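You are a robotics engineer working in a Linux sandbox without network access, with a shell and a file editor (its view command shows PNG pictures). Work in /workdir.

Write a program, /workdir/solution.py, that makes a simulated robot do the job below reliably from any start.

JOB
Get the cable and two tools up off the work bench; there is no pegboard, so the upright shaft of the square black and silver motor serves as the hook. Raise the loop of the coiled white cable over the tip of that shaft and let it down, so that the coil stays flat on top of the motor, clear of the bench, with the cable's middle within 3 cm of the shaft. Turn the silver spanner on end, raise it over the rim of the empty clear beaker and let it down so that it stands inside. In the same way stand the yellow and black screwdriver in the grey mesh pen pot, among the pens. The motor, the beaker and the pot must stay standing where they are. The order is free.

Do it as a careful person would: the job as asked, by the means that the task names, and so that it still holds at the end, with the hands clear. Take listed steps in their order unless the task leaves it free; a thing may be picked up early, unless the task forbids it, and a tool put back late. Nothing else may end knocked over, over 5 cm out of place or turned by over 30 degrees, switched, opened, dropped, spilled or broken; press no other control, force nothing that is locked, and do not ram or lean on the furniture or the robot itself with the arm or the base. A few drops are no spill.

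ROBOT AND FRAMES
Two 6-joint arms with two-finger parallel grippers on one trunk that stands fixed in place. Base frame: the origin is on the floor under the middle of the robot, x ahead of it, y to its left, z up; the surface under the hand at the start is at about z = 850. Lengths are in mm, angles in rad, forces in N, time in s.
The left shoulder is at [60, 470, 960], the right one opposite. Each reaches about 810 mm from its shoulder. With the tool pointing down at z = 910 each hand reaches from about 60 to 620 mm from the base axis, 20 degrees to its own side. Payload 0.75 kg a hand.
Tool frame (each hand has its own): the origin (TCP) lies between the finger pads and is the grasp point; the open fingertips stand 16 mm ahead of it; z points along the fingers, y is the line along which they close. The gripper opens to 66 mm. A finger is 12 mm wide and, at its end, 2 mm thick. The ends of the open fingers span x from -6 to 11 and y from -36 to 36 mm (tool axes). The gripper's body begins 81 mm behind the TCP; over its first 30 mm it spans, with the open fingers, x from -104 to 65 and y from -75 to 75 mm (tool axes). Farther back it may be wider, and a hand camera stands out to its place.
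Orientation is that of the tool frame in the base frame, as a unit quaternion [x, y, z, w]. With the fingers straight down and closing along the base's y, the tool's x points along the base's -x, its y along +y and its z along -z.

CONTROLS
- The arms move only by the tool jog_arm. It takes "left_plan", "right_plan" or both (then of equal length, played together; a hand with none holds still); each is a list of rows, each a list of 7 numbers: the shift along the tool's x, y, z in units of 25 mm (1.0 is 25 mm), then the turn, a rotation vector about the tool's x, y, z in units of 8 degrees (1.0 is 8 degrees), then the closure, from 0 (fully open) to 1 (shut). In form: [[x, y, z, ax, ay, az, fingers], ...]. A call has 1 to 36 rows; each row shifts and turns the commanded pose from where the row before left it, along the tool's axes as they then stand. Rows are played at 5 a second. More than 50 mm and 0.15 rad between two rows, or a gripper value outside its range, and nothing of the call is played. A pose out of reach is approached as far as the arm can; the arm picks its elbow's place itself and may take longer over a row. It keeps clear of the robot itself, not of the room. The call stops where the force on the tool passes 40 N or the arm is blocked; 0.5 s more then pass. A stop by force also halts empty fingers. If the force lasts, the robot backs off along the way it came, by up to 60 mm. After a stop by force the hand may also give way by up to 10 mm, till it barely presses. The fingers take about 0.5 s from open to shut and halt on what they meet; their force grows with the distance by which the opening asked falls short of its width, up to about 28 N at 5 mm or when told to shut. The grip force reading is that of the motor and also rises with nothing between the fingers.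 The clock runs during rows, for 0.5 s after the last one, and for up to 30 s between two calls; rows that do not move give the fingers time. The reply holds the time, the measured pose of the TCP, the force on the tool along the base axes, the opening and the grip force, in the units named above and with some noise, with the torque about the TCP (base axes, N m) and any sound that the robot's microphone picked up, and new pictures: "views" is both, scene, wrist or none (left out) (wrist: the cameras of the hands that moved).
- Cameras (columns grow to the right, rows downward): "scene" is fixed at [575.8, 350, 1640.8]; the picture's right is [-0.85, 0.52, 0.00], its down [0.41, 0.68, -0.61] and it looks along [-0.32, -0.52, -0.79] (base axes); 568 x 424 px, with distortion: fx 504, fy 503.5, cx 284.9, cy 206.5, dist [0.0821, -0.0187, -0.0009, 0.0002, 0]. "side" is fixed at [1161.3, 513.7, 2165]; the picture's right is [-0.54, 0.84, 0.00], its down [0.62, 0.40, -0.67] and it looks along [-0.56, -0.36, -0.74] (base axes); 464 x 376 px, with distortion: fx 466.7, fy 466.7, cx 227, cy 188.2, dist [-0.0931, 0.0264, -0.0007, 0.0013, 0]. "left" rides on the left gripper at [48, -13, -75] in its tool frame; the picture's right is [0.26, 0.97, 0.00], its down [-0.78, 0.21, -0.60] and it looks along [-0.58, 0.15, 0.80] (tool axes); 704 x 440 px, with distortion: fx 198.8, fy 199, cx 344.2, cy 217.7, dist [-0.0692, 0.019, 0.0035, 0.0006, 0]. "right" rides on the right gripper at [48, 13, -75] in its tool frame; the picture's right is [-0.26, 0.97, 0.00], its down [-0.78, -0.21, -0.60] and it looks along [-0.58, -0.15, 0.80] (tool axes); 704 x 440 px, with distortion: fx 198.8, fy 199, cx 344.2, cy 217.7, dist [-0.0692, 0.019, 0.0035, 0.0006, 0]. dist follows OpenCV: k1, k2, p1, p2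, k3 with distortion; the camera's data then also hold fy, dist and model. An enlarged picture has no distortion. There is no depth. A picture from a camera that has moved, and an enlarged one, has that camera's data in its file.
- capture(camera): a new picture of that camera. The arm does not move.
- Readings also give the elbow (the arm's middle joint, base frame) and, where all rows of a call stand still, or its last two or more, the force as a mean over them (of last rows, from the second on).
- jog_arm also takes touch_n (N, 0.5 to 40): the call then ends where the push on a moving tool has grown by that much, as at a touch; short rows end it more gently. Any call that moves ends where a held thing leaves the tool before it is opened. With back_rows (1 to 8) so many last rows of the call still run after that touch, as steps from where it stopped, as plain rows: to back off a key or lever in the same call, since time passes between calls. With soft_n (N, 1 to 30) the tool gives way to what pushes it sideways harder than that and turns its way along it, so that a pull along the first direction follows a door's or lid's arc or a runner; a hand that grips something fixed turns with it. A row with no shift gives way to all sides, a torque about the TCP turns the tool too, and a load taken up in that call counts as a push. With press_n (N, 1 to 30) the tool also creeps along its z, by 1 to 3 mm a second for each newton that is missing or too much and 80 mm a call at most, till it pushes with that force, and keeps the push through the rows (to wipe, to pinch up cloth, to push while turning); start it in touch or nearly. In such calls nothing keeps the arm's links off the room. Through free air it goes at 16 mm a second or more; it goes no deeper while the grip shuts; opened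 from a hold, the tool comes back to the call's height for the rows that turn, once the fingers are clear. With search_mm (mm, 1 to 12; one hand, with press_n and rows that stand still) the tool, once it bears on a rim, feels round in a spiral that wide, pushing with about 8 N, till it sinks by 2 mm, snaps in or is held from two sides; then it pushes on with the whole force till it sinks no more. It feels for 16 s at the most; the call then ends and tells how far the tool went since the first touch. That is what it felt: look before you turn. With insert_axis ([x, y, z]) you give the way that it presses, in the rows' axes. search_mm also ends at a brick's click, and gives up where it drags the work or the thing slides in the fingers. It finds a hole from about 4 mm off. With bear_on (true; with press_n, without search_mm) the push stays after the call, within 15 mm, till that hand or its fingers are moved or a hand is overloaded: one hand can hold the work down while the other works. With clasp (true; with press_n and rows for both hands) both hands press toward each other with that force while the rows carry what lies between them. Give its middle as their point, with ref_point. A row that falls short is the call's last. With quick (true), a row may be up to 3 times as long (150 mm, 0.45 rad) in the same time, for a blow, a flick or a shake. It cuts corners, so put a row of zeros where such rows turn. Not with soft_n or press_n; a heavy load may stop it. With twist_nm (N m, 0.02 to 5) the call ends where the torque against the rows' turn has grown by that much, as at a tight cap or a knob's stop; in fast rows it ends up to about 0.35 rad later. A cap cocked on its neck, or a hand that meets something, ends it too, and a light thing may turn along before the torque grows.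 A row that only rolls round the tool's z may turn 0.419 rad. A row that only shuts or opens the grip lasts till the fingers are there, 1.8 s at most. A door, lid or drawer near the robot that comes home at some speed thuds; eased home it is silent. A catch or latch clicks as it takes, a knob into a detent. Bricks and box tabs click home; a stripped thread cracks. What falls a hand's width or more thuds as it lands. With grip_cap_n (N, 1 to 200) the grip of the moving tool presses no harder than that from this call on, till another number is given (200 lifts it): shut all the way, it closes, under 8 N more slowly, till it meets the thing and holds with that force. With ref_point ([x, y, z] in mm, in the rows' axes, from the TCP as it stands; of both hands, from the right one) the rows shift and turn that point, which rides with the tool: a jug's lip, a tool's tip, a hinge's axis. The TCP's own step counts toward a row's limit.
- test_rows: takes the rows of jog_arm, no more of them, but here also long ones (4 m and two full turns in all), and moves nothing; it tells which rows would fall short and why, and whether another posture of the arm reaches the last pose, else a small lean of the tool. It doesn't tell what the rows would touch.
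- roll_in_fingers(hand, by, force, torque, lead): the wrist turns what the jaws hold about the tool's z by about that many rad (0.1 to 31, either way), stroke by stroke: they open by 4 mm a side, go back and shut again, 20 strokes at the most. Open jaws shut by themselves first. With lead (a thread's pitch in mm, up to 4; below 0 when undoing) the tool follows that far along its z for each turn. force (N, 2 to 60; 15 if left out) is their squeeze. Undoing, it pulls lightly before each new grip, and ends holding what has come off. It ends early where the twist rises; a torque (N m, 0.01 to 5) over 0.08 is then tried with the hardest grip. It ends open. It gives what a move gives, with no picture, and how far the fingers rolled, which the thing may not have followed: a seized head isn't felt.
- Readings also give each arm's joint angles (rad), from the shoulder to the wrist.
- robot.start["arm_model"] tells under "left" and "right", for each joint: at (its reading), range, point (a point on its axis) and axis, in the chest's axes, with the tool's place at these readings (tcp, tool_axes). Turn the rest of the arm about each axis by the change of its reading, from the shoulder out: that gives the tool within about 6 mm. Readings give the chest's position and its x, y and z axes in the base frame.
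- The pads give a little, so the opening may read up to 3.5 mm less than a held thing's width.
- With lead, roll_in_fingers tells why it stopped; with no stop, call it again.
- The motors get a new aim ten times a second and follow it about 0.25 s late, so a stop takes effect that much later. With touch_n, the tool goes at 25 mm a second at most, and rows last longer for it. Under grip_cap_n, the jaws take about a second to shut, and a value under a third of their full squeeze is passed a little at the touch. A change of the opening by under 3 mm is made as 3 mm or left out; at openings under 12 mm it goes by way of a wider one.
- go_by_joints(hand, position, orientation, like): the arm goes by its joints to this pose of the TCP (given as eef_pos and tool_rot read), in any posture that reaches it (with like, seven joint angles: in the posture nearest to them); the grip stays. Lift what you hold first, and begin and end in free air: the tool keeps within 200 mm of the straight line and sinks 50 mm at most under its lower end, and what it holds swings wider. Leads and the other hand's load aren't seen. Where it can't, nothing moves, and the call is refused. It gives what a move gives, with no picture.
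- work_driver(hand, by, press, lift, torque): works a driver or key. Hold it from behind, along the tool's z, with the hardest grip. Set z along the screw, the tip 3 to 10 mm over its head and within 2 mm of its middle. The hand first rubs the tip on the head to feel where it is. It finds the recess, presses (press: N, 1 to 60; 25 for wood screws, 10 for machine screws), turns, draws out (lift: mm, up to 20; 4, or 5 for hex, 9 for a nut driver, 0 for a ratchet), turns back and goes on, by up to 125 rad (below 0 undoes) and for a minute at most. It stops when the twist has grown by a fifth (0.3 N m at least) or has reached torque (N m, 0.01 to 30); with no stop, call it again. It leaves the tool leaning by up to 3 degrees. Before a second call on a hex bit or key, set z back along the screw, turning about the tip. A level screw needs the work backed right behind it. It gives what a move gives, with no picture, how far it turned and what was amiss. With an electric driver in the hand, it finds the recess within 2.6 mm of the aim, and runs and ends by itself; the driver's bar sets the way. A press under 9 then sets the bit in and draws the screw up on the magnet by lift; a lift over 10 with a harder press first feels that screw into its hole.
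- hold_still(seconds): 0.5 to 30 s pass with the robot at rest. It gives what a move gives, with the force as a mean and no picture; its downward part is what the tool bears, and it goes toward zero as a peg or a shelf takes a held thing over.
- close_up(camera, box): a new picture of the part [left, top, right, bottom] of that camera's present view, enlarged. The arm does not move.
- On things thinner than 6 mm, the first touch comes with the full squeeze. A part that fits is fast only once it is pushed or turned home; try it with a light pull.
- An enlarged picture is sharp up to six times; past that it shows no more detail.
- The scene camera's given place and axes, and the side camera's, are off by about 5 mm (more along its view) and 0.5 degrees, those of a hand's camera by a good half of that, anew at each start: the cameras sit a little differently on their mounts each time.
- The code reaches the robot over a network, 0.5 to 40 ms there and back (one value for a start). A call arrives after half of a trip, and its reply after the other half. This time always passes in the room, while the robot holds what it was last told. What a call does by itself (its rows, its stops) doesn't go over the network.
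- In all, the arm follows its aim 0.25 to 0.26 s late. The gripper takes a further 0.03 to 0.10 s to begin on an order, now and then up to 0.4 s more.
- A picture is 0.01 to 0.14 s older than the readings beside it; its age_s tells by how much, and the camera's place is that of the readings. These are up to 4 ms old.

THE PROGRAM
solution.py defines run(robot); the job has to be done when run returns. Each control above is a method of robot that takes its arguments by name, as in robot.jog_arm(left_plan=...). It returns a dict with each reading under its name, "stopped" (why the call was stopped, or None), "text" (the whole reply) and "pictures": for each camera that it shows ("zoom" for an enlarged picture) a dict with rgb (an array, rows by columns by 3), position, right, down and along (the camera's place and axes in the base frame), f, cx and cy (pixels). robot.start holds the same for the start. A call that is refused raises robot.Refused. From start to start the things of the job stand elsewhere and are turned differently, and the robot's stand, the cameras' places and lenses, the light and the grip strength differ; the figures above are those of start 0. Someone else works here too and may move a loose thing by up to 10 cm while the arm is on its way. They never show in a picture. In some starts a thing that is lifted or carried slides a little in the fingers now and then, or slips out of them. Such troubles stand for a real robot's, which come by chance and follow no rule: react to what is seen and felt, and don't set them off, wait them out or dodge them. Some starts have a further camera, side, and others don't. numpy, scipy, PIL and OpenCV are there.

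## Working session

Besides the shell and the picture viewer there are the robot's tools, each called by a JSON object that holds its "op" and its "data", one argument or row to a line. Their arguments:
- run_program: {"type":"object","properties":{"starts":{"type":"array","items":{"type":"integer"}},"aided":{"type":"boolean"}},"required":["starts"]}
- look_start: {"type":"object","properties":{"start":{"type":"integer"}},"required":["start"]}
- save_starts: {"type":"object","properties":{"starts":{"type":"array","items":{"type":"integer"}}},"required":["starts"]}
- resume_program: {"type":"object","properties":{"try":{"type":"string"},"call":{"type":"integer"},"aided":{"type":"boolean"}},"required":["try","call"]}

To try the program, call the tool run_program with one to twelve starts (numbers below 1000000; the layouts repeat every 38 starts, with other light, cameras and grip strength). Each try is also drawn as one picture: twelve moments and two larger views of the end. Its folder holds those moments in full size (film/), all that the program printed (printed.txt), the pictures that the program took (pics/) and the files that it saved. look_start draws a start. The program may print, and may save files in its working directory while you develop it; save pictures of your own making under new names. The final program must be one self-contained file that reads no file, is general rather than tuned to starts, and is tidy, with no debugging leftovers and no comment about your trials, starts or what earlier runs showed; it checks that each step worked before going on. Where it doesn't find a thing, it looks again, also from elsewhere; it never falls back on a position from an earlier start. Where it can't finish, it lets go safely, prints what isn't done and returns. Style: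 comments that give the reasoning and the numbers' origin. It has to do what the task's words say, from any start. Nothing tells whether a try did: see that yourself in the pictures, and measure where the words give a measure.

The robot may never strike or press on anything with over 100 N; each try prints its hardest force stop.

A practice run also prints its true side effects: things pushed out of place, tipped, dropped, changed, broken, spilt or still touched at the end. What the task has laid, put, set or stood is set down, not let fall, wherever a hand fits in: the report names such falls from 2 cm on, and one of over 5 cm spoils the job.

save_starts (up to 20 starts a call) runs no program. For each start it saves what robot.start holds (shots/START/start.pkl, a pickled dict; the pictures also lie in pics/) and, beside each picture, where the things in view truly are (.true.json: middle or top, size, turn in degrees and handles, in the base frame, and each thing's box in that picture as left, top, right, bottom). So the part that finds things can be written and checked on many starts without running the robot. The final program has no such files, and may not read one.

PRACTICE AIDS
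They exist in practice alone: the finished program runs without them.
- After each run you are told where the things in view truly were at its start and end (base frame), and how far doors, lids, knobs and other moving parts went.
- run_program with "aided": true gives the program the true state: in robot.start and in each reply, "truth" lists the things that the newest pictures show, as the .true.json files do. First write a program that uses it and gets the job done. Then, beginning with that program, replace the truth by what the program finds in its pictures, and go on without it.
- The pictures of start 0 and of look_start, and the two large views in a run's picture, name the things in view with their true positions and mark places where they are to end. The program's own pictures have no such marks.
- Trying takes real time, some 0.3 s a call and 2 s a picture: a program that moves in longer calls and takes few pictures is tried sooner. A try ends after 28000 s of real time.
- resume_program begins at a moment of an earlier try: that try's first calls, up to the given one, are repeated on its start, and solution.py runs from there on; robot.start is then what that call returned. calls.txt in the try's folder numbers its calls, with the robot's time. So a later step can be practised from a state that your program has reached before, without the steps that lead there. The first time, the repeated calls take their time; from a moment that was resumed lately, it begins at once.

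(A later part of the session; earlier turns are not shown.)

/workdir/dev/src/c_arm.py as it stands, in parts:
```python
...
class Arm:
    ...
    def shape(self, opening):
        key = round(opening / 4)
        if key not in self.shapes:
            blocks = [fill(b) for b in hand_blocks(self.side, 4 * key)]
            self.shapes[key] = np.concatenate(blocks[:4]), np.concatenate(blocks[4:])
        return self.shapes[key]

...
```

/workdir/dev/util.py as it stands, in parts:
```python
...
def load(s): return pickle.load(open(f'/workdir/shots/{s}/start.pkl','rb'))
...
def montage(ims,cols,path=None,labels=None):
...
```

```bash
cd /workdir; cat dev/aided.py dev/logger.py dev/util.py; cat runs/005_start7/printed.txt | head -150
```

```text
NAMES={'coiled cable':'cable','servo motor':'motor','spanner':'spanner','cross screwdriver':'screwdriver','lab beaker':'beaker','pen pot':'pot'}
def update_truth(th,truth):
    for t in truth:
        if 'centre' not in t or t['name'] not in NAMES: continue
        n=NAMES[t['name']]; y=np.radians(t['yaw']); c=np.array(t['centre'])
        off={'cable':-21.5,'beaker':2}.get(n,0)
        if n in TARGET and c[2]>880: continue
        old=th.get(n)
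        th[n]=lying(c[0]+off*np.cos(y),c[1]+off*np.sin(y),BENCH+REST.get(n,0),y+(np.pi if n=='spanner' else 0))
        if n=='pot':
            pens=[u for u in truth if u['name']=='ballpoint pen']
            th[n].R=rot_z(bearing(np.array(pens[0]['centre'])-th[n].p)) if pens else old.R
def zoom_at(robot,cam,P,r):
    c=robot.start['pictures'][cam]; h,w=c['rgb'].shape[:2]
    d=np.array(P,float)-c['position']; z=d@c['along']; p=np.array([c['cx']+c['f']*(d@c['right'])/z,c['cy']+c['f']*(d@c['down'])/z])
    r=c['f']*r/z; box=[int(max(p[0]-r*4/3,0)),int(max(p[1]-r,0)),int(min(p[0]+r*4/3,w)),int(min(p[1]+r,h))]
    if box[2]-box[0]>20 and box[3]-box[1]>20: return robot.close_up(camera=cam,box=box)
def tell(tag,arm,name):
    t=[t for t in arm.reply['truth'] if NAMES.get(t['name'])==name and 'centre' in t]
    print(tag,arm.pose.p,'off',(arm.aim.p-arm.pose.p).round(1),'w',arm.opening,'F',arm.reply[arm.side+'_contact_force'],[{k:v for k,v in u.items() if k not in('name',)} for u in t])
def work(robot):
    arms=[Arm(robot,'left'),Arm(robot,'right')]; th={}; update_truth(th,robot.start['truth'])
    for a in arms: a.glide(Room(th,arms,a).way(a.pose,a.parked,OPEN),35)
    robot.tag='park'
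    for cam in ('scene','side'): update_truth(th,robot.capture(camera=cam)['truth'])
    for name in TARGET:
        c,arm,grip=best_grasp(th,arms,name)
        if arm is None: print('no grasp',name); continue
        tgt=th[TARGET[name]]
        robot.tag=name+' before'
        for cam in ('scene','side'): zoom_at(robot,cam,tgt.p+(70 if name=='cable' else 140)*UP,70 if name=='cable' else 130)
        room=Room(th,arms,arm,[name]); tool=th[name]@grip; top=raised(arm,tool,130)
        print(name,arm.side,c,'lean',np.degrees(np.arcsin(tool.R[2,:2])).round(),'grip',grip.p.round(),'tool',tool.p.round())
        arm.closure=float(1-GRIP_OPENING[name]/OPEN)
        arm.glide(room.way(arm.pose,top,OPEN),35)
        robot.tag=name+' top'; robot.capture(camera=arm.side)
        arm.move(tool.shifted(55*UP),1.5)
        robot.tag=name+' hover'; update_truth(th,robot.capture(camera=arm.side)['truth']); tool=th[name]@grip
        arm.move(tool.shifted(20*UP),1.5,8); tell('low',arm,name)
        robot.tag=name+' low'; robot.capture(camera=arm.side)
        if name=='screwdriver': arm.touch_down(20,5)
        else: arm.touch_down(40,5)
        tell('touched',arm,name)
        arm.set_fingers(0); tell('shut',arm,name)
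        robot.tag=name+' shut'; robot.capture(camera=arm.side)
        held=arm.pose.inverse()@th[name] if 0 else grip.inverse()
        try:
            arm.move(top); robot.tag=name+' lifted'; arm.reply['truth']=robot.capture(camera=arm.side)['truth']; tell('lifted',arm,name)
            for cam in ('scene',): zoom_at(robot,cam,(arm.pose@held).p,110)
            pl=best_placing(room,name,held,tgt,arm.pose)
            arm.glide(room.way(arm.pose,pl.above,HELD_WIDTH[name],(name,held)),22); arm.move(pl.above,1.5)
            robot.tag=name+' above'; robot.capture(camera=arm.side)
            for cam in ('side','scene'): R=zoom_at(robot,cam,tgt.p+(70 if name=='cable' else 140)*UP,70 if name=='cable' else 130)
            arm.play([arm.aim]); tell('above',arm,name)
            t=[t for t in arm.reply['truth'] if NAMES.get(t['name'])==name and 'centre' in t][0]
            exp=(arm.pose@held).apply((21.5*(name=='cable'),0,0)); err=np.array(t['centre'])-exp; print('centre error',err.round(1))
            if name=='screwdriver': e=np.array(t['centre'])-np.array(t['handles'][0]); err=np.array(t['centre'])+102*unit(e)-(arm.pose@held).apply((102,0,0)); print('tip error',err.round(1))
            arm.move(pl.above.shifted(-err),1.5); 
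            if name!='cable':
                mid=pl.above.toward(pl.down,.45).shifted(-err); arm.move(mid,2,10)
                robot.tag=name+' mid'
                for cam in ('side','scene'): R=zoom_at(robot,cam,tgt.p+140*UP,130)
            arm.move(pl.down.shifted(-err+12*UP),1.5,8); tell('nearly',arm,name)
            arm.touch_down(12 if name=='cable' else 22,4); tell('down',arm,name)
            robot.tag=name+' down'; zoom_at(robot,'scene',tgt.p+(70 if name=='cable' else 110)*UP,70 if name=='cable' else 130)
            arm.set_fingers(HELD_WIDTH[name]+(9 if name=='cable' else 18)); robot.hold_still(seconds=1); arm.play([arm.aim]); tell('open',arm,name)
            arm.move(arm.pose.shifted(pl.away.p-pl.down.p),None,10); tell('away',arm,name)
        except Setback as e: print('SETBACK',e)
        arm.closure=0.
        arm.glide(Room(th,arms,arm,[name]).way(arm.pose,arm.parked,OPEN),30)
        th[name]=pl.down@held
        robot.tag=name+' end'; R=zoom_at(robot,'scene',tgt.p+(70 if name=='cable' else 110)*UP,70 if name=='cable' else 130); arm.reply['truth']=R['truth']; tell('end',arm,name)


import pickle as _pickle, time as _time
class _Logged:
    def __init__(s,robot): s.r=robot; s.log=[]; s.tag=None; s.n=0; s.start=robot.start; s.Refused=robot.Refused; s.keep('start',{},robot.start)
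    def keep(s,name,kw,R):
        d={k:v for k,v in R.items() if k not in('pictures',)}
        d['pictures']={c:{k:(v if k!='rgb' else cv2.imencode('.png',v)[1]) for k,v in p.items()} for c,p in R['pictures'].items()}
        s.log.append(dict(n=s.n,name=name,kw=kw,R=d,tag=s.tag,wall=_time.time()))
    def __getattr__(s,name):
        def f(**kw):
            R=getattr(s.r,name)(**kw); s.n+=1; s.keep(name,kw,R); return R
        return f
def run(robot):
    np.set_printoptions(suppress=True,precision=1)
    robot=_Logged(robot)
    try: work(robot)
    finally: _pickle.dump(robot.log,open('log.pkl','wb'))
import pickle, json, numpy as np, cv2, glob, os
def load(s): return pickle.load(open(f'/workdir/shots/{s}/start.pkl','rb'))
def truth(s):
    T={}
    for f in sorted(glob.glob(f'/workdir/shots/{s}/pics/*.true.json')):
        for t in json.load(open(f))['things']:
            n=t['name']
            if 'top' in t: n+=' top'
            if n=='ballpoint pen':
                T.setdefault('pens',{})[tuple(t['centre'])]=t
            else: T[n]=t
    return T
def montage(ims,cols,path=None,labels=None):
    h=max(i.shape[0] for i in ims); w=max(i.shape[1] for i in ims)
    rows=(len(ims)+cols-1)//cols
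    M=np.zeros((rows*h,cols*w,3),np.uint8)
    for k,i in enumerate(ims):
        if i.ndim==2: i=np.dstack([i]*3)
        i=np.ascontiguousarray(i).copy()
        if labels is not None: cv2.putText(i,str(labels[k]),(3,14),cv2.FONT_HERSHEY_SIMPLEX,0.5,(0,255,0),1)
        M[k//cols*h:k//cols*h+i.shape[0],k%cols*w:k%cols*w+i.shape[1]]=i
    if path: cv2.imwrite(path,M[:,:,::-1])
    return M
from scipy.spatial.transform import Rotation as Rot
def proj(c,P):
    d=np.asarray(P,float)-c['position']; z=d@c['along']; x=d@c['right']/z; y=d@c['down']/z
    if 'dist' in c:
        k1,k2,p1,p2,k3=c['dist']; r2=x*x+y*y; g=1+k1*r2+k2*r2*r2+k3*r2**3
        x,y=x*g+2*p1*x*y+p2*(r2+2*x*x), y*g+p1*(r2+2*y*y)+2*p2*x*y
    return np.stack([c['cx']+c['f']*x,c['cy']+c.get('fy',c['f'])*y],-1)
def corners(t):
    s=np.array(t['size'])/2; R=Rot.from_euler('z',t['yaw'],degrees=True)
    return R.apply([[a*s[0],b*s[1],c*s[2]] for a in (-1,1) for b in (-1,1) for c in (-1,1)])+t['centre']
cable right 0.7653697840678968 lean [-12.   0.] grip [ -3. -28.  11.] tool [321.  66. 867.]
low [320.3  66.  886.7] off [-1.5  1.3 -2.5] w 33.9 F [-6.5, -16.6, 0.7] [{'centre': [349.0, 42.0, 857.0], 'size': [112.0, 69.0, 14.0], 'yaw': -90.0, 'tilt': 0, 'foot_top_z': [850.0, 864.0]}]
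   stop: stopped in row 4 (right hand): the force on the tool changed by as much as was asked; the commanded pose now lies on the row's line, as far along as the tool got
touched [320.8  66.6 882.6] off [0. 0. 0.] w 33.9 F [-4.3, -10.1, -3.6] [{'centre': [349.0, 42.0, 857.0], 'size': [112.0, 69.0, 14.0], 'yaw': -90.0, 'tilt': 0, 'foot_top_z': [850.0, 864.0]}]
shut [320.7  66.  887.6] off [ 0.1  0.6 -5. ] w 0.0 F [-10.4, -21.9, -2.8] [{'centre': [349.0, 42.0, 857.0], 'size': [112.0, 69.0, 14.0], 'yaw': -90.0, 'tilt': 0, 'foot_top_z': [850.0, 864.0]}]
lifted [319.3  66.9 980.8] off [ 1.3 -0.2 -8.7] w 0.0 F [-14.8, -29.2, -8.8] [{'centre': [349.0, 42.0, 857.0], 'size': [112.0, 69.0, 14.0], 'yaw': -90.0, 'tilt': 0, 'foot_top_z': [850.0, 864.0]}]
above [423.1 -38.6 975.2] off [ 3.2 -1.7 -1.5] w 0.0 F [6.7, 7.9, 4.3] [{'centre': [349.0, 42.0, 857.0], 'size': [112.0, 69.0, 14.0], 'yaw': -90.0, 'tilt': 0, 'foot_top_z': [850.0, 864.0]}]
centre error [ -95.2  111.4 -106.9]
nearly [ 522.1 -146.8 1035.6] off [ 23.8 -22.1  28.3] w 0.0 F [24.6, 16.8, 7.6] [{'centre': [349.0, 42.0, 857.0], 'size': [112.0, 69.0, 14.0], 'yaw': -90.0, 'tilt': 0, 'foot_top_z': [850.0, 864.0]}]
   stop: stopped in row 2 (right hand): the force on the tool changed by as much as was asked; the commanded pose now lies on the row's line, as far along as the tool got
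down [ 522.9 -147.1 1025.4] off [0. 0. 0.] w 0.0 F [25.1, 16.2, 9.4] [{'centre': [349.0, 42.0, 857.0], 'size': [112.0, 69.0, 14.0], 'yaw': -90.0, 'tilt': 0, 'foot_top_z': [850.0, 864.0]}]
open [ 522.4 -148.2 1020.9] off [0.5 1.1 4.5] w 19.1 F [26.0, 17.0, 7.7] [{'centre': [349.0, 42.0, 857.0], 'size': [112.0, 69.0, 14.0], 'yaw': -90.0, 'tilt': 0, 'foot_top_z': [850.0, 864.0]}]
away [ 518.9 -151.2 1069.8] off [4.  4.1 0.6] w 19.1 F [-9.1, -6.3, -3.1] [{'centre': [349.0, 42.0, 857.0], 'size': [112.0, 69.0, 14.0], 'yaw': -90.0, 'tilt': 0, 'foot_top_z': [850.0, 864.0]}]
end [ 225.4 -334.6 1112.2] off [ 4.6  4.6 17.8] w 66.1 F [8.6, 5.9, 8.5] [{'centre': [349.0, 42.0, 857.0], 'size': [112.0, 69.0, 14.0], 'yaw': -90.0, 'tilt': 0, 'foot_top_z': [850.0, 864.0]}]
spanner right 2.370906230526209 lean [10.  0.] grip [44. -0. 13.] tool [ 266. -300.  867.]
low [ 264.9 -300.8  885.9] off [-1.1  2.4 16.8] w 46.1 F [-5.5, -5.0, -2.9] [{'centre': [264.0, -344.0, 854.0], 'size': [174.0, 30.0, 9.0], 'yaw': -93.0, 'tilt': 1, 'foot_top_z': [848.0, 859.0], 'handles': [[263.0, -345.0, 854.0]]}]
   stop: stopped in row 3 (right hand): the force on the tool changed by as much as was asked; the commanded pose now lies on the row's line, as far along as the tool got
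touched [ 266.6 -298.9  885.3] off [0. 0. 0.] w 46.1 F [-3.3, -2.1, -2.6] [{'centre': [264.0, -344.0, 854.0], 'size': [174.0, 30.0, 9.0], 'yaw': -93.0, 'tilt': 1, 'foot_top_z': [848.0, 859.0], 'handles': [[263.0, -345.0, 854.0]]}]
shut [ 266.8 -298.9  885.4] off [-0.2  0.  -0.1] w 0.0 F [-4.9, -1.8, -2.4] [{'centre': [264.0, -344.0, 854.0], 'size': [174.0, 30.0, 9.0], 'yaw': -93.0, 'tilt': 1, 'foot_top_z': [848.0, 859.0], 'handles': [[263.0, -345.0, 854.0]]}]
lifted [ 265.4 -300.9  989.5] off [0.7 0.6 7. ] w 0.0 F [1.6, 0.4, -9.5] [{'centre': [264.0, -344.0, 854.0], 'size': [174.0, 30.0, 9.0], 'yaw': -93.0, 'tilt': 1, 'foot_top_z': [848.0, 859.0], 'handles': [[263.0, -345.0, 854.0]]}]
above [ 409.3 -212.2 1099.9] off [ 3.1  0.5 -0.6] w 0.0 F [-12.8, -3.7, -1.2] [{'centre': [264.0, -344.0, 854.0], 'size': [174.0, 30.0, 9.0], 'yaw': -93.0, 'tilt': 1, 'foot_top_z': [848.0, 859.0], 'handles': [[263.0, -345.0, 854.0]]}]
centre error [-145.3 -132.1 -200.4]
nearly [ 495.9 -139.1 1205.7] off [187.7 163.2 120.1] w 0.0 F [-4.5, -1.4, 0.4] [{'centre': [264.0, -344.0, 854.0], 'size': [174.0, 30.0, 9.0], 'yaw': -93.0, 'tilt': 1, 'foot_top_z': [848.0, 859.0], 'handles': [[263.0, -345.0, 854.0]]}]
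   stop: stopped in row 4 (right hand): the force on the tool changed by as much as was asked; the commanded pose now lies on the row's line, as far along as the tool got
down [ 498.2 -137.6 1197.2] off [0. 0. 0.] w 0.0 F [-12.9, -4.2, -8.1] [{'centre': [264.0, -344.0, 854.0], 'size': [174.0, 30.0, 9.0], 'yaw': -93.0, 'tilt': 1, 'foot_top_z': [848.0, 859.0], 'handles': [[263.0, -345.0, 854.0]]}]
open [ 501.7 -135.9 1185.7] off [-3.5 -1.7 11.5] w 28.1 F [18.4, 5.5, 6.4] [{'centre': [264.0, -344.0, 854.0], 'size': [174.0, 30.0, 9.0], 'yaw': -93.0, 'tilt': 1, 'foot_top_z': [848.0, 859.0], 'handles': [[263.0, -345.0, 854.0]]}]
away [ 495.1 -144.  1207.3] off [ 13.6 -32.7  24.6] w 28.1 F [-11.3, -2.3, -3.2] [{'centre': [264.0, -344.0, 854.0], 'size': [174.0, 30.0, 9.0], 'yaw': -93.0, 'tilt': 1, 'foot_top_z': [848.0, 859.0], 'handles': [[263.0, -345.0, 854.0]]}]
end [ 220.4 -296.4 1100.9] off [  9.6 -33.6  29.1] w 66.1 F [9.1, 8.1, 6.1] [{'centre': [264.0, -344.0, 854.0], 'size': [174.0, 30.0, 9.0], 'yaw': -93.0, 'tilt': 1, 'foot_top_z': [848.0, 859.0], 'handles': [[263.0, -345.0, 854.0]]}]
screwdriver left 2.1704486716619713 lean [0. 0.] grip [-71.  -0.   8.] tool [275. 265. 873.]
low [274.8 264.5 894. ] off [-0.9  3.1 -4. ] w 66.1 F [0.1, 0.0, 6.9] [{'centre': [266.0, 195.0, 865.0], 'size': [204.0, 34.0, 31.0], 'yaw': -97.0, 'tilt': 0, 'foot_top_z': [850.0, 881.0], 'handles': [[273.0, 251.0, 865.0]]}]
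touched [274.8 264.6 872.8] off [-0.9  3.  -2.8] w 66.1 F [-0.8, -1.1, 6.0] [{'centre': [266.0, 195.0, 865.0], 'size': [204.0, 34.0, 31.0], 'yaw': -97.0, 'tilt': 0, 'foot_top_z': [850.0, 881.0], 'handles': [[273.0, 251.0, 865.0]]}]
shut [274.5 264.8 871.8] off [-0.6  2.8 -1.8] w 31.6 F [-2.5, 1.0, 5.9] [{'centre': [265.0, 195.0, 865.0], 'size': [204.0, 34.0, 31.0], 'yaw': -99.0, 'tilt': 2, 'foot_top_z': [849.0, 881.0], 'handles': [[274.0, 251.0, 865.0]]}]
lifted [272.7 268.1 990.5] off [ 1.4  0.2 10.7] w 31.6 F [1.5, -1.9, -9.7] [{'centre': [264.0, 197.0, 982.0], 'size': [204.0, 34.0, 31.0], 'yaw': -98.0, 'tilt': 1, 'foot_top_z': [964.0, 1000.0], 'handles': [[272.0, 253.0, 983.0]]}]
above [ 403.9  200.4 1142.4] off [-2.1  4.9 11.1] w 31.6 F [4.2, -9.0, -1.3] [{'centre': [420.0, 200.0, 1064.0], 'size': [204.0, 34.0, 31.0], 'yaw': -84.0, 'tilt': 89, 'foot_top_z': [960.0, 1168.0], 'handles': [[420.0, 209.0, 1120.0]]}]
centre error [ 6.4 10.3 -8.4]
tip error [ 3.6 12.5 -8.8]
nearly [ 399.8  187.1 1046.5] off [-0.  -0.  -0.8] w 31.3 F [0.6, -1.6, 5.0] [{'centre': [417.0, 188.0, 972.0], 'size': [204.0, 34.0, 31.0], 'yaw': -81.0, 'tilt': 90, 'foot_top_z': [868.0, 1075.0], 'handles': [[416.0, 196.0, 1028.0]]}]
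   stop: stopped in row 8 (left hand): the force on the tool changed by as much as was asked; the commanded pose now lies on the row's line, as far along as the tool got
down [ 400.2  185.8 1029.3] off [0. 0. 0.] w 31.3 F [-0.3, 0.9, 0.4] [{'centre': [418.0, 187.0, 955.0], 'size': [204.0, 34.0, 31.0], 'yaw': -80.0, 'tilt': 90, 'foot_top_z': [852.0, 1059.0], 'handles': [[417.0, 194.0, 1011.0]]}]
open [ 400.   186.5 1028.6] off [ 0.2 -0.7  0.7] w 50.5 F [0.6, 1.6, -0.1] [{'centre': [400.0, 188.0, 942.0], 'size': [204.0, 34.0, 31.0], 'yaw': -11.0, 'tilt': 101, 'foot_top_z': [842.0, 1042.0], 'handles': [[374.0, 193.0, 992.0]]}]
away [ 358.8  172.3 1038.1] off [-2.1  2.   7.3] w 50.5 F [6.4, -12.4, -6.9] [{'centre': [397.0, 186.0, 942.0], 'size': [204.0, 34.0, 31.0], 'yaw': -5.0, 'tilt': 100, 'foot_top_z': [842.0, 1041.0], 'handles': [[370.0, 188.0, 991.0]]}]
end [ 231.2  328.6 1127.8] off [-1.2  1.4  2.2] w 66.1 F [2.0, -4.5, -6.1] [{'centre': [387.0, 191.0, 940.0], 'size': [204.0, 34.0, 31.0], 'yaw': -47.0, 'tilt': 113, 'foot_top_z': [840.0, 1040.0], 'handles': [[368.0, 210.0, 989.0]]}]
```

```bash
cd /workdir; cut -c1-330 runs/005_start14/printed.txt; cat runs/005_start14/calls.txt | head -40; ls runs/005_start14/pics | wc -l; ls runs/005_start14/film
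```

```text
cable left 1.3589599924578202 lean [-24.   0.] grip [-10. -27.  11.] tool [265.  44. 867.]
low [264.4  43.7 888.5] off [-1.5  1.9 -7. ] w 33.9 F [1.0, -1.2, 5.7] [{'centre': [292.0, 12.0, 857.0], 'size': [112.0, 69.0, 14.0], 'yaw': -90.0, 'tilt': 0, 'foot_top_z': [850.0, 864.0]}]
   stop: stopped in row 9 (left hand): the force on the tool changed by as much as was asked; the commanded pose now lies on the row's line, as far along as the tool got
touched [264.3  44.3 869.1] off [0. 0. 0.] w 34.2 F [-2.6, 4.5, -4.2] [{'centre': [292.0, 13.0, 857.0], 'size': [112.0, 69.0, 14.0], 'yaw': -90.0, 'tilt': 0, 'foot_top_z': [850.0, 864.0]}]
shut [263.9  45.5 868.7] off [ 0.4 -1.2  0.4] w 10.4 F [-3.6, 5.4, -0.9] [{'centre': [302.0, 27.0, 857.0], 'size': [112.0, 69.0, 14.0], 'yaw': -67.0, 'tilt': 0, 'foot_top_z': [850.0, 864.0]}]
lifted [264.9  43.7 982.6] off [ 0.4 -0.9 15.3] w 10.1 F [-0.1, -2.1, -9.2] [{'centre': [303.0, 26.0, 968.0], 'size': [112.0, 69.0, 14.0], 'yaw': -66.0, 'tilt': 3, 'foot_top_z': [958.0, 979.0]}]
above [517.9  50.5 974.9] off [0.9 1.2 9.8] w 10.1 F [13.3, -12.5, 4.8] [{'centre': [561.0, 65.0, 960.0], 'size': [112.0, 69.0, 14.0], 'yaw': -21.0, 'tilt': 3, 'foot_top_z': [950.0, 970.0]}]
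centre error [ 1.4 17.9 -3.4]
nearly [515.   32.1 947.1] off [ 0.1 -0.1 26. ] w 10.1 F [2.5, -3.2, -6.2] [{'centre': [558.0, 47.0, 932.0], 'size': [112.0, 69.0, 14.0], 'yaw': -21.0, 'tilt': 3, 'foot_top_z': [923.0, 942.0]}]
   stop: stopped in row 1 (left hand): the force on the tool changed by as much as was asked; the commanded pose now lies on the row's line, as far along as the tool got
down [515.   32.6 947. ] off [0. 0. 0.] w 10.1 F [-13.8, 13.2, -6.2] [{'centre': [558.0, 47.0, 932.0], 'size': [112.0, 69.0, 14.0], 'yaw': -21.0, 'tilt': 2, 'foot_top_z': [923.0, 942.0]}]
open [515.   32.5 944.5] off [0.  0.1 2.5] w 19.1 F [10.2, -9.0, 3.6] [{'centre': [558.0, 47.0, 927.0], 'size': [112.0, 69.0, 14.0], 'yaw': -21.0, 'tilt': 0, 'foot_top_z': [920.0, 934.0]}]
away [513.9  32.8 999.6] off [ 1.1 -0.2 -7.6] w 19.1 F [-22.1, 19.5, -8.2] [{'centre': [558.0, 47.0, 927.0], 'size': [112.0, 69.0, 14.0], 'yaw': -21.0, 'tilt': 0, 'foot_top_z': [920.0, 934.0]}]
end [ 229.8  330.3 1129.3] off [ 0.2 -0.3  0.7] w 65.8 F [8.0, -7.8, 7.1] [{'centre': [558.0, 47.0, 927.0], 'size': [112.0, 69.0, 14.0], 'yaw': -21.0, 'tilt': 0, 'foot_top_z': [920.0, 934.0]}]
spanner right 1.2011277794457937 lean [10.  0.] grip [-44.  -0.  13.] tool [ 249. -147.  867.]
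low [ 247.9 -146.4  886.4] off [-1.3 -3.8 -4.6] w 46.1 F [-0.2, 1.5, 6.4] [{'centre': [291.0, -158.0, 854.0], 'size': [174.0, 30.0, 9.0], 'yaw': 166.0, 'tilt': 1, 'foot_top_z': [848.0, 859.0], 'handles': [[290.0, -157.0, 854.0]]}]
   stop: stopped in row 9 (right hand): the force on the tool changed by as much as was asked; the commanded pose now lies on the row's line, as far along as the tool got
touched [ 248.5 -146.3  867. ] off [0. 0. 0.] w 46.4 F [-0.4, -2.4, 1.3] [{'centre': [291.0, -158.0, 854.0], 'size': [174.0, 30.0, 9.0], 'yaw': 166.0, 'tilt': 1, 'foot_top_z': [848.0, 859.0], 'handles': [[290.0, -157.0, 854.0]]}]
shut [ 248.6 -146.5  867. ] off [-0.1  0.2  0. ] w 14.8 F [0.4, -1.3, 1.1] [{'centre': [291.0, -157.0, 854.0], 'size': [174.0, 30.0, 9.0], 'yaw': 167.0, 'tilt': 1, 'foot_top_z': [848.0, 859.0], 'handles': [[291.0, -156.0, 854.0]]}]
lifted [ 248.4 -148.9  985.3] off [ 0.   1.7 11.3] w 14.8 F [0.0, 0.0, -8.4] [{'centre': [291.0, -159.0, 972.0], 'size': [174.0, 30.0, 9.0], 'yaw': 167.0, 'tilt': 1, 'foot_top_z': [967.0, 977.0], 'handles': [[291.0, -158.0, 972.0]]}]
above [ 452.8 -134.3 1099.8] off [-0.3  2.  -0.1] w 14.8 F [-16.3, -5.7, -5.8] [{'centre': [453.0, -134.0, 1053.0], 'size': [174.0, 30.0, 9.0], 'yaw': 109.0, 'tilt': 74, 'foot_top_z': [968.0, 1137.0], 'handles': [[454.0, -134.0, 1053.0]]}]
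centre error [ 0.3  0.2 -1.3]
nearly [ 453.1 -146.4  996.6] off [ 1.3 -0.4 -4.1] w 14.8 F [-0.8, 0.4, 4.2] [{'centre': [453.0, -147.0, 949.0], 'size': [174.0, 30.0, 9.0], 'yaw': 110.0, 'tilt': 74, 'foot_top_z': [864.0, 1034.0], 'handles': [[454.0, -146.0, 949.0]]}]
   stop: stopped in row 6 (right hand): the force on the tool changed by as much as was asked; the commanded pose now lies on the row's line, as far along as the tool got
down [ 452.7 -146.1  985.9] off [0. 0. 0.] w 14.8 F [-9.6, -2.6, -1.2] [{'centre': [453.0, -147.0, 938.0], 'size': [174.0, 30.0, 9.0], 'yaw': 109.0, 'tilt': 73, 'foot_top_z': [854.0, 1023.0], 'handles': [[454.0, -147.0, 939.0]]}]
open [ 452.8 -146.2  985.9] off [-0.1  0.1  0. ] w 27.8 F [-1.4, 0.5, -0.6] [{'centre': [452.0, -140.0, 930.0], 'size': [174.0, 30.0, 9.0], 'yaw': 110.0, 'tilt': 58, 'foot_top_z': [853.0, 1006.0], 'handles': [[452.0, -139.0, 930.0]]}]
away [ 463.9 -183.4 1007.7] off [-0.7 -1.8 12.9] w 27.8 F [-0.1, 1.1, -8.5] [{'centre': [452.0, -140.0, 930.0], 'size': [174.0, 30.0, 9.0], 'yaw': 110.0, 'tilt': 58, 'foot_top_z': [853.0, 1006.0], 'handles': [[452.0, -139.0, 930.0]]}]
end [ 232.7 -329.6 1132. ] off [-2.7 -0.4 -2. ] w 65.8 F [7.7, 6.7, 6.6] [{'centre': [452.0, -140.0, 930.0], 'size': [174.0, 30.0, 9.0], 'yaw': 110.0, 'tilt': 58, 'foot_top_z': [853.0, 1006.0], 'handles': [[452.0, -139.0, 930.0]]}]
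screwdriver left 1.8734423935995288 lean [0. 0.] grip [-71.  -0.   8.] tool [295. 148. 873.]
low [295.8 147.8 893.8] off [-0.4  2.1 -1.5] w 65.8 F [-7.3, 8.7, -2.7] [{'centre': [289.0, 219.0, 865.0], 'size': [204.0, 34.0, 31.0], 'yaw': 95.0, 'tilt': 0, 'foot_top_z': [850.0, 881.0], 'handles': [[294.0, 163.0, 865.0]]}]
   stop: stopped in row 4 (left hand): the force on the tool changed by as much as was asked; the commanded pose now lies on the row's line, as far along as the tool got
touched [296.6 146.8 890.8] off [0. 0. 0.] w 65.8 F [-0.1, 0.7, -1.3] [{'centre': [289.0, 219.0, 865.0], 'size': [204.0, 34.0, 31.0], 'yaw': 95.0, 'tilt': 0, 'foot_top_z': [850.0, 881.0], 'handles': [[294.0, 163.0, 865.0]]}]
shut [298.5 146.9 896.8] off [-1.9 -0.1 -6. ] w 0.0 F [1.4, -2.0, 3.3] [{'centre': [284.0, 219.0, 865.0], 'size': [204.0, 34.0, 31.0], 'yaw': 99.0, 'tilt': 0, 'foot_top_z': [850.0, 881.0], 'handles': [[293.0, 163.0, 865.0]]}]
lifted [292.4 149.2 987.4] off [ 0.9 -1.   9.6] w 0.0 F [1.2, -1.0, -7.7] [{'centre': [284.0, 219.0, 865.0], 'size': [204.0, 34.0, 31.0], 'yaw': 99.0, 'tilt': 0, 'foot_top_z': [850.0, 881.0], 'handles': [[293.0, 163.0, 865.0]]}]
above [ 395.3  249.8 1142.1] off [ 0.3 -3.7 -7.6] w 0.0 F [-1.8, 0.2, 3.1] [{'centre': [284.0, 219.0, 865.0], 'size': [204.0, 34.0, 31.0], 'yaw': 99.0, 'tilt': 0, 'foot_top_z': [850.0, 881.0], 'handles': [[293.0, 163.0, 865.0]]}]
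centre error [-123.3  -24.  -207. ]
tip error [-156.6   75.  -106.5]
nearly [ 553.7  174.2 1142.1] off [ 1.3 -3.1 -3.1] w 0.0 F [-18.8, 4.0, -1.8] [{'centre': [284.0, 219.0, 865.0], 'size': [204.0, 34.0, 31.0], 'yaw': 99.0, 'tilt': 0, 'foot_top_z': [850.0, 881.0], 'handles': [[293.0, 163.0, 865.0]]}]
   stop: stopped in row 5 (left hand): the force on the tool changed by as much as was asked; the commanded pose now lies on the row's line, as far along as the tool got
down [ 554.7  174.2 1139.5] off [0. 0. 0.] w 0.0 F [-14.2, 1.9, -4.7] [{'centre': [284.0, 219.0, 865.0], 'size': [204.0, 34.0, 31.0], 'yaw': 99.0, 'tilt': 0, 'foot_top_z': [850.0, 881.0], 'handles': [[293.0, 163.0, 865.0]]}]
open [ 555.   174.  1141.6] off [-0.3  0.2 -2.1] w 49.9 F [-11.2, 2.3, -1.3] [{'centre': [284.0, 219.0, 865.0], 'size': [204.0, 34.0, 31.0], 'yaw': 99.0, 'tilt': 0, 'foot_top_z': [850.0, 881.0], 'handles': [[293.0, 163.0, 865.0]]}]
away [ 561.6  218.1 1142.4] off [-7.1  1.1 13. ] w 49.9 F [4.1, -1.9, -4.8] [{'centre': [284.0, 219.0, 865.0], 'size': [204.0, 34.0, 31.0], 'yaw': 99.0, 'tilt': 0, 'foot_top_z': [850.0, 881.0], 'handles': [[293.0, 163.0, 865.0]]}]
end [ 233.8  327.5 1132.5] off [-3.8  2.5 -2.5] w 66.1 F [9.9, -5.0, 7.2] [{'centre': [284.0, 219.0, 865.0], 'size': [204.0, 34.0, 31.0], 'yaw': 99.0, 'tilt': 0, 'foot_top_z': [850.0, 881.0], 'handles': [[293.0, 163.0, 865.0]]}]
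1 2.4 s jog_arm
2 5.5 s jog_arm
3 5.6 s capture
4 5.6 s capture
5 5.8 s close_up
6 5.8 s close_up
7 9.2 s jog_arm
8 9.2 s capture
9 11.2 s jog_arm
10 11.9 s jog_arm
11 11.9 s capture
12 13.9 s jog_arm
13 13.9 s capture
14 16.3 s jog_arm
15 17.6 s jog_arm
16 17.7 s capture
17 20.4 s jog_arm
18 20.4 s capture
19 20.5 s close_up
20 25.1 s jog_arm
21 25.8 s jog_arm
22 26.5 s jog_arm
23 27.2 s jog_arm
24 28.0 s jog_arm
25 28.7 s jog_arm
26 29.4 s jog_arm
27 29.5 s capture
28 29.5 s close_up
29 29.5 s close_up
30 30.3 s jog_arm
31 31.2 s jog_arm
32 31.9 s jog_arm
33 33.7 s jog_arm
34 34.6 s jog_arm
35 35.7 s jog_arm
36 36.4 s jog_arm
37 36.5 s close_up
38 37.8 s jog_arm
39 39.3 s hold_still
40 40.0 s jog_arm
98
00_0s.png
01_6s.png
02_25s.png
03_36s.png
04_47s.png
05_58s.png
06_76s.png
07_92s.png
08_102s.png
09_116s.png
10_137s.png
11_146s.png
```

View /workdir/runs/005_start14/film.png

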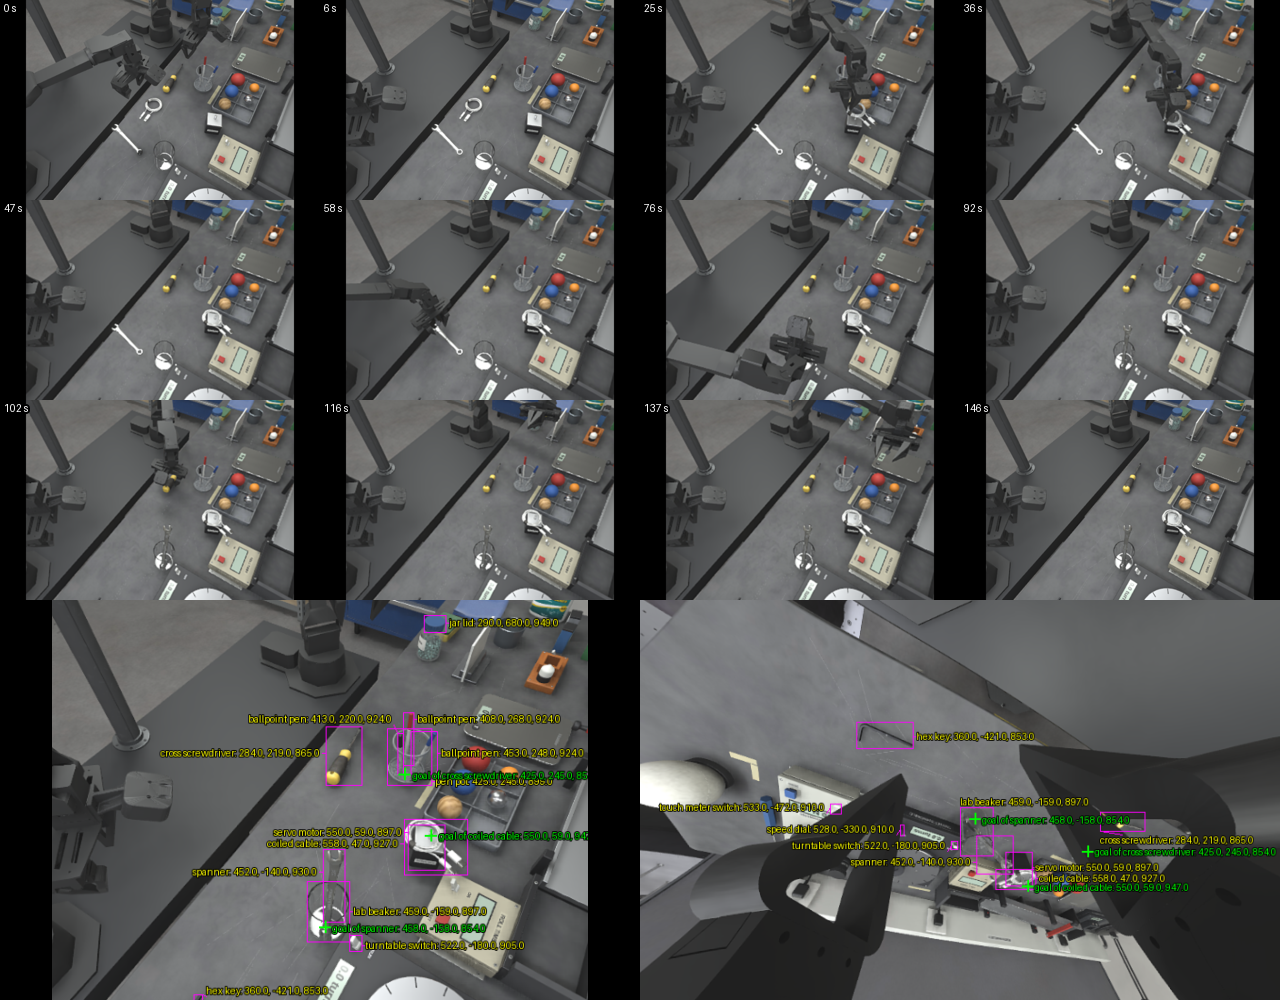

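```bash
cd /workdir/dev; cat > lg.py <<'E'
import pickle, numpy as np, cv2
from util import *
def loadlog(run):
    L=pickle.load(open(f'/workdir/runs/{run}/log.pkl','rb'))
    for e in L:
        for c,p in e['R']['pictures'].items():
            p['rgb']=cv2.imdecode(p['rgb'],cv2.IMREAD_COLOR)
            for k in('position','right','down','along'): p[k]=np.array(p[k],float)
    return L
E
python3 - <<'E'
from lg import *
L=loadlog('005_start7')
import collections
d=collections.defaultdict(list)
for a,b in zip(L,L[1:]):
    k=b['name']+(':'+b['kw'].get('camera','') if b['name'] in('capture','close_up') else '')
    d[k].append((b['wall']-a['wall'], b['R']['time']-a['R']['time']))
for k,v in d.items(): v=np.array(v); print(k,len(v),v.mean(0).round(2),v.sum(0).round(1))
ims=[];lab=[]
for e in L:
    if e['tag'] and e['tag'].startswith('screwdriver'):
        for c,p in e['R']['pictures'].items():
            print(e['n'],e['tag'],e['kw'].get('camera'),[(t['name'][:9],t['centre'],t['yaw'],t['tilt']) for t in e['R']['truth'] if t['name'] in('pen pot','ballpoint pen') and 'centre' in t])
            if e['tag'].split()[1] in('above','mid','down','end'): ims.append(cv2.resize(p['rgb'],(480,int(480*p['rgb'].shape[0]/p['rgb'].shape[1])))); lab.append(e['tag']+' '+e['kw'].get('camera'))
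montage(ims,3,'/workdir/tmp/a.png',lab)
E
```

```text
Traceback (most recent call last):
  File "<stdin>", line 7, in <module>
KeyError: 'time'
```

View /workdir/tmp/a.png

```text
The path /workdir/tmp/a.png does not exist. Please provide a valid path.
```

```bash
cd /workdir/dev; python3 - <<'E'
from lg import *
L=loadlog('005_start7')
import collections
d=collections.defaultdict(list)
for a,b in zip(L,L[1:]):
    k=b['name']+(':'+b['kw'].get('camera','') if b['name'] in('capture','close_up') else '')
    d[k].append((b['wall']-a['wall'],len(b['kw'].get('left_plan',b['kw'].get('right_plan',[])))))
for k,v in d.items(): v=np.array(v); print(k,len(v),v.mean(0).round(2),v.sum(0).round(1))
print([ (e['name'],list(e['R'].keys())) for e in L if e['name']=='close_up'][0])
print([ (e['name'],list(e['R'].keys())) for e in L if e['name']=='capture'][0])
print([ (e['R']['text']) for e in L if e['name']=='jog_arm'][3])
ims=[];lab=[]
for e in L:
    if e['tag'] and e['tag'].startswith('screwdriver'):
        for c,p in e['R']['pictures'].items():
            print(e['n'],e['tag'],e['kw'].get('camera'),[(t['name'][:3],t['centre'],t['yaw'],t['tilt']) for t in e['R']['truth'] if t['name'] in('pen pot','ballpoint pen') and 'centre' in t])
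            if e['tag'].split()[1] in('above','mid','down','end'): ims.append(cv2.resize(p['rgb'],(480,int(480*p['rgb'].shape[0]/p['rgb'].shape[1])))); lab.append(e['tag']+' '+e['kw'].get('camera'))
montage(ims,3,'/workdir/tmp/a.png',lab)
for e in L[-14:]:
    print(e['n'],e['name'],[(t['name'][:3],t['centre'],t['yaw'],t['tilt']) for t in e['R'].get('truth',[]) if t['name'] in('pen pot','cross screwdriver') and 'centre' in t])
E
```

```text
jog_arm 80 [2.59 6.5 ] [207.1 520. ]
capture:scene 1 [11.6  0. ] [11.6  0. ]
capture:side 1 [6.32 0.  ] [6.3 0. ]
close_up:scene 17 [8.65 0.  ] [147.1   0. ]
close_up:side 8 [6.15 0.  ] [49.2  0. ]
capture:right 12 [15.92  0.  ] [191.1   0. ]
hold_still 3 [1.63 0.  ] [4.9 0. ]
capture:left 6 [9.04 0.  ] [54.2  0. ]
('close_up', ['stopped', 'text', '4.45 times; it has an f, cx and cy of its own', 'truth', 'pictures'])
('capture', ['stopped', 'text', 'taken', 'truth', 'pictures'])
time: 11.8
left_eef_pos: [231.1, 329.6, 1128.4]
left_tool_rot: [0.341, 0.94, -0.004, -0.003]
left_contact_force: [6.1, -5.7, 2.9]
left_torque: [-0.05, -0.14, 0.06]
left_gripper_width: 66.1
left_gripper_force: 0.0
left_joint angles: [0.679, -0.426, 0.0, 1.759, 0.009, 1.812, -0.016]
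left_elbow: [6.1, 513.8, 1258.0]
right_eef_pos: [320.2, 68.5, 911.4]
right_tool_rot: [-0.641, 0.761, 0.063, 0.075]
right_contact_force: [10.2, 19.5, 4.3]
right_torque: [-0.38, 0.12, -0.04]
right_gripper_width: 33.9
right_gripper_force: 0.0
right_joint angles: [1.101, 0.827, 0.0, 0.782, 0.058, 1.346, -0.305]
right_elbow: [178.0, -237.1, 1119.2]
right joints allow a turn about the tool's z of: [3.316, -2.618]
chest position: [0.1, -0.1, 960.0]
chest axes: [[1.0, 0.0, 0.0], [0.0, 1.0, 0.0], [0.0, 0.0, 1.0]]
87 screwdriver before scene [('bal', [389.0, 185.0, 924.0], -144.0, 10), ('bal', [438.0, 191.0, 924.0], -144.0, 11), ('bal', [418.0, 146.0, 924.0], -145.0, 10), ('pen', [415.0, 174.0, 899.0], -144.0, 0)]
88 screwdriver before side [('bal', [389.0, 185.0, 924.0], -144.0, 10), ('bal', [438.0, 191.0, 924.0], -144.0, 11), ('bal', [418.0, 146.0, 924.0], -145.0, 10), ('pen', [415.0, 174.0, 899.0], -144.0, 0)]
90 screwdriver top left [('bal', [389.0, 185.0, 924.0], -144.0, 10), ('bal', [438.0, 191.0, 924.0], -144.0, 11), ('pen', [415.0, 174.0, 899.0], -144.0, 0), ('bal', [418.0, 146.0, 924.0], -145.0, 10)]
93 screwdriver hover left [('bal', [389.0, 185.0, 924.0], -144.0, 10), ('pen', [415.0, 174.0, 899.0], -144.0, 0), ('bal', [438.0, 191.0, 924.0], -144.0, 11), ('bal', [418.0, 146.0, 924.0], -145.0, 10)]
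95 screwdriver low left [('bal', [389.0, 185.0, 924.0], -144.0, 10), ('pen', [415.0, 174.0, 899.0], -144.0, 0), ('bal', [438.0, 191.0, 924.0], -144.0, 11), ('bal', [418.0, 146.0, 924.0], -145.0, 10)]
98 screwdriver shut left [('bal', [389.0, 185.0, 924.0], -144.0, 10), ('pen', [415.0, 174.0, 899.0], -144.0, 0), ('bal', [438.0, 191.0, 924.0], -144.0, 11), ('bal', [418.0, 146.0, 924.0], -145.0, 10)]
100 screwdriver lifted left [('bal', [389.0, 185.0, 924.0], -144.0, 10), ('bal', [438.0, 191.0, 924.0], -144.0, 11), ('pen', [415.0, 174.0, 899.0], -144.0, 0), ('bal', [418.0, 146.0, 924.0], -145.0, 10)]
101 screwdriver lifted scene [('bal', [389.0, 185.0, 924.0], -144.0, 10), ('bal', [438.0, 191.0, 924.0], -144.0, 11), ('pen', [415.0, 174.0, 899.0], -144.0, 0), ('bal', [418.0, 146.0, 924.0], -145.0, 10)]
109 screwdriver above left [('bal', [438.0, 191.0, 924.0], -144.0, 11), ('bal', [389.0, 185.0, 924.0], -144.0, 10), ('bal', [418.0, 146.0, 924.0], -145.0, 10), ('pen', [415.0, 174.0, 899.0], -144.0, 0)]
110 screwdriver above side [('bal', [438.0, 191.0, 924.0], -144.0, 11), ('bal', [389.0, 185.0, 924.0], -144.0, 10), ('bal', [418.0, 146.0, 924.0], -145.0, 10), ('pen', [415.0, 174.0, 899.0], -144.0, 0)]
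111 screwdriver above scene [('bal', [438.0, 191.0, 924.0], -144.0, 11), ('bal', [389.0, 185.0, 924.0], -144.0, 10), ('bal', [418.0, 146.0, 924.0], -145.0, 10), ('pen', [415.0, 174.0, 899.0], -144.0, 0)]
118 screwdriver mid side [('bal', [389.0, 185.0, 924.0], -144.0, 10), ('bal', [438.0, 191.0, 924.0], -144.0, 11), ('bal', [418.0, 146.0, 924.0], -145.0, 10), ('pen', [415.0, 174.0, 899.0], -144.0, 0)]
119 screwdriver mid scene [('bal', [389.0, 185.0, 924.0], -144.0, 10), ('bal', [438.0, 191.0, 924.0], -144.0, 11), ('bal', [418.0, 146.0, 924.0], -145.0, 10), ('pen', [415.0, 174.0, 899.0], -144.0, 0)]
122 screwdriver down scene [('bal', [389.0, 185.0, 924.0], -144.0, 10), ('bal', [438.0, 191.0, 924.0], -145.0, 10), ('bal', [418.0, 146.0, 924.0], -145.0, 10), ('pen', [415.0, 174.0, 899.0], -144.0, 0)]
128 screwdriver end scene [('bal', [389.0, 177.0, 915.0], -161.0, 33), ('bal', [384.0, 165.0, 917.0], -157.0, 29), ('bal', [408.0, 188.0, 917.0], -179.0, 30), ('pen', [397.0, 172.0, 899.0], -167.0, 0)]
115 jog_arm [('cro', [415.0, 190.0, 1074.0], -86.0, 89), ('pen', [415.0, 174.0, 899.0], -144.0, 0)]
116 jog_arm [('cro', [417.0, 187.0, 1024.0], -84.0, 89), ('pen', [415.0, 174.0, 899.0], -144.0, 0)]
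117 jog_arm [('cro', [416.0, 189.0, 1022.0], -82.0, 89), ('pen', [415.0, 174.0, 899.0], -144.0, 0)]
118 close_up [('cro', [416.0, 189.0, 1022.0], -82.0, 89), ('pen', [415.0, 174.0, 899.0], -144.0, 0)]
119 close_up [('cro', [416.0, 189.0, 1021.0], -82.0, 89), ('pen', [415.0, 174.0, 899.0], -144.0, 0)]
120 jog_arm [('cro', [417.0, 188.0, 972.0], -81.0, 90), ('pen', [415.0, 174.0, 899.0], -144.0, 0)]
121 jog_arm [('cro', [418.0, 187.0, 955.0], -80.0, 90), ('pen', [415.0, 174.0, 899.0], -144.0, 0)]
122 close_up [('cro', [418.0, 187.0, 955.0], -80.0, 90), ('pen', [415.0, 174.0, 899.0], -144.0, 0)]
123 jog_arm [('cro', [400.0, 188.0, 942.0], -11.0, 101), ('pen', [415.0, 174.0, 899.0], -144.0, 0)]
124 hold_still [('cro', [400.0, 188.0, 942.0], -11.0, 101), ('pen', [415.0, 174.0, 899.0], -144.0, 0)]
125 jog_arm [('cro', [400.0, 188.0, 942.0], -11.0, 101), ('pen', [415.0, 174.0, 899.0], -144.0, 0)]
126 jog_arm [('cro', [397.0, 186.0, 942.0], -5.0, 100), ('pen', [414.0, 174.0, 899.0], -143.0, 0)]
127 jog_arm [('cro', [387.0, 191.0, 940.0], -47.0, 113), ('pen', [397.0, 172.0, 899.0], -167.0, 0)]
128 close_up [('cro', [387.0, 191.0, 940.0], -47.0, 113), ('pen', [397.0, 172.0, 899.0], -167.0, 0)]
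```

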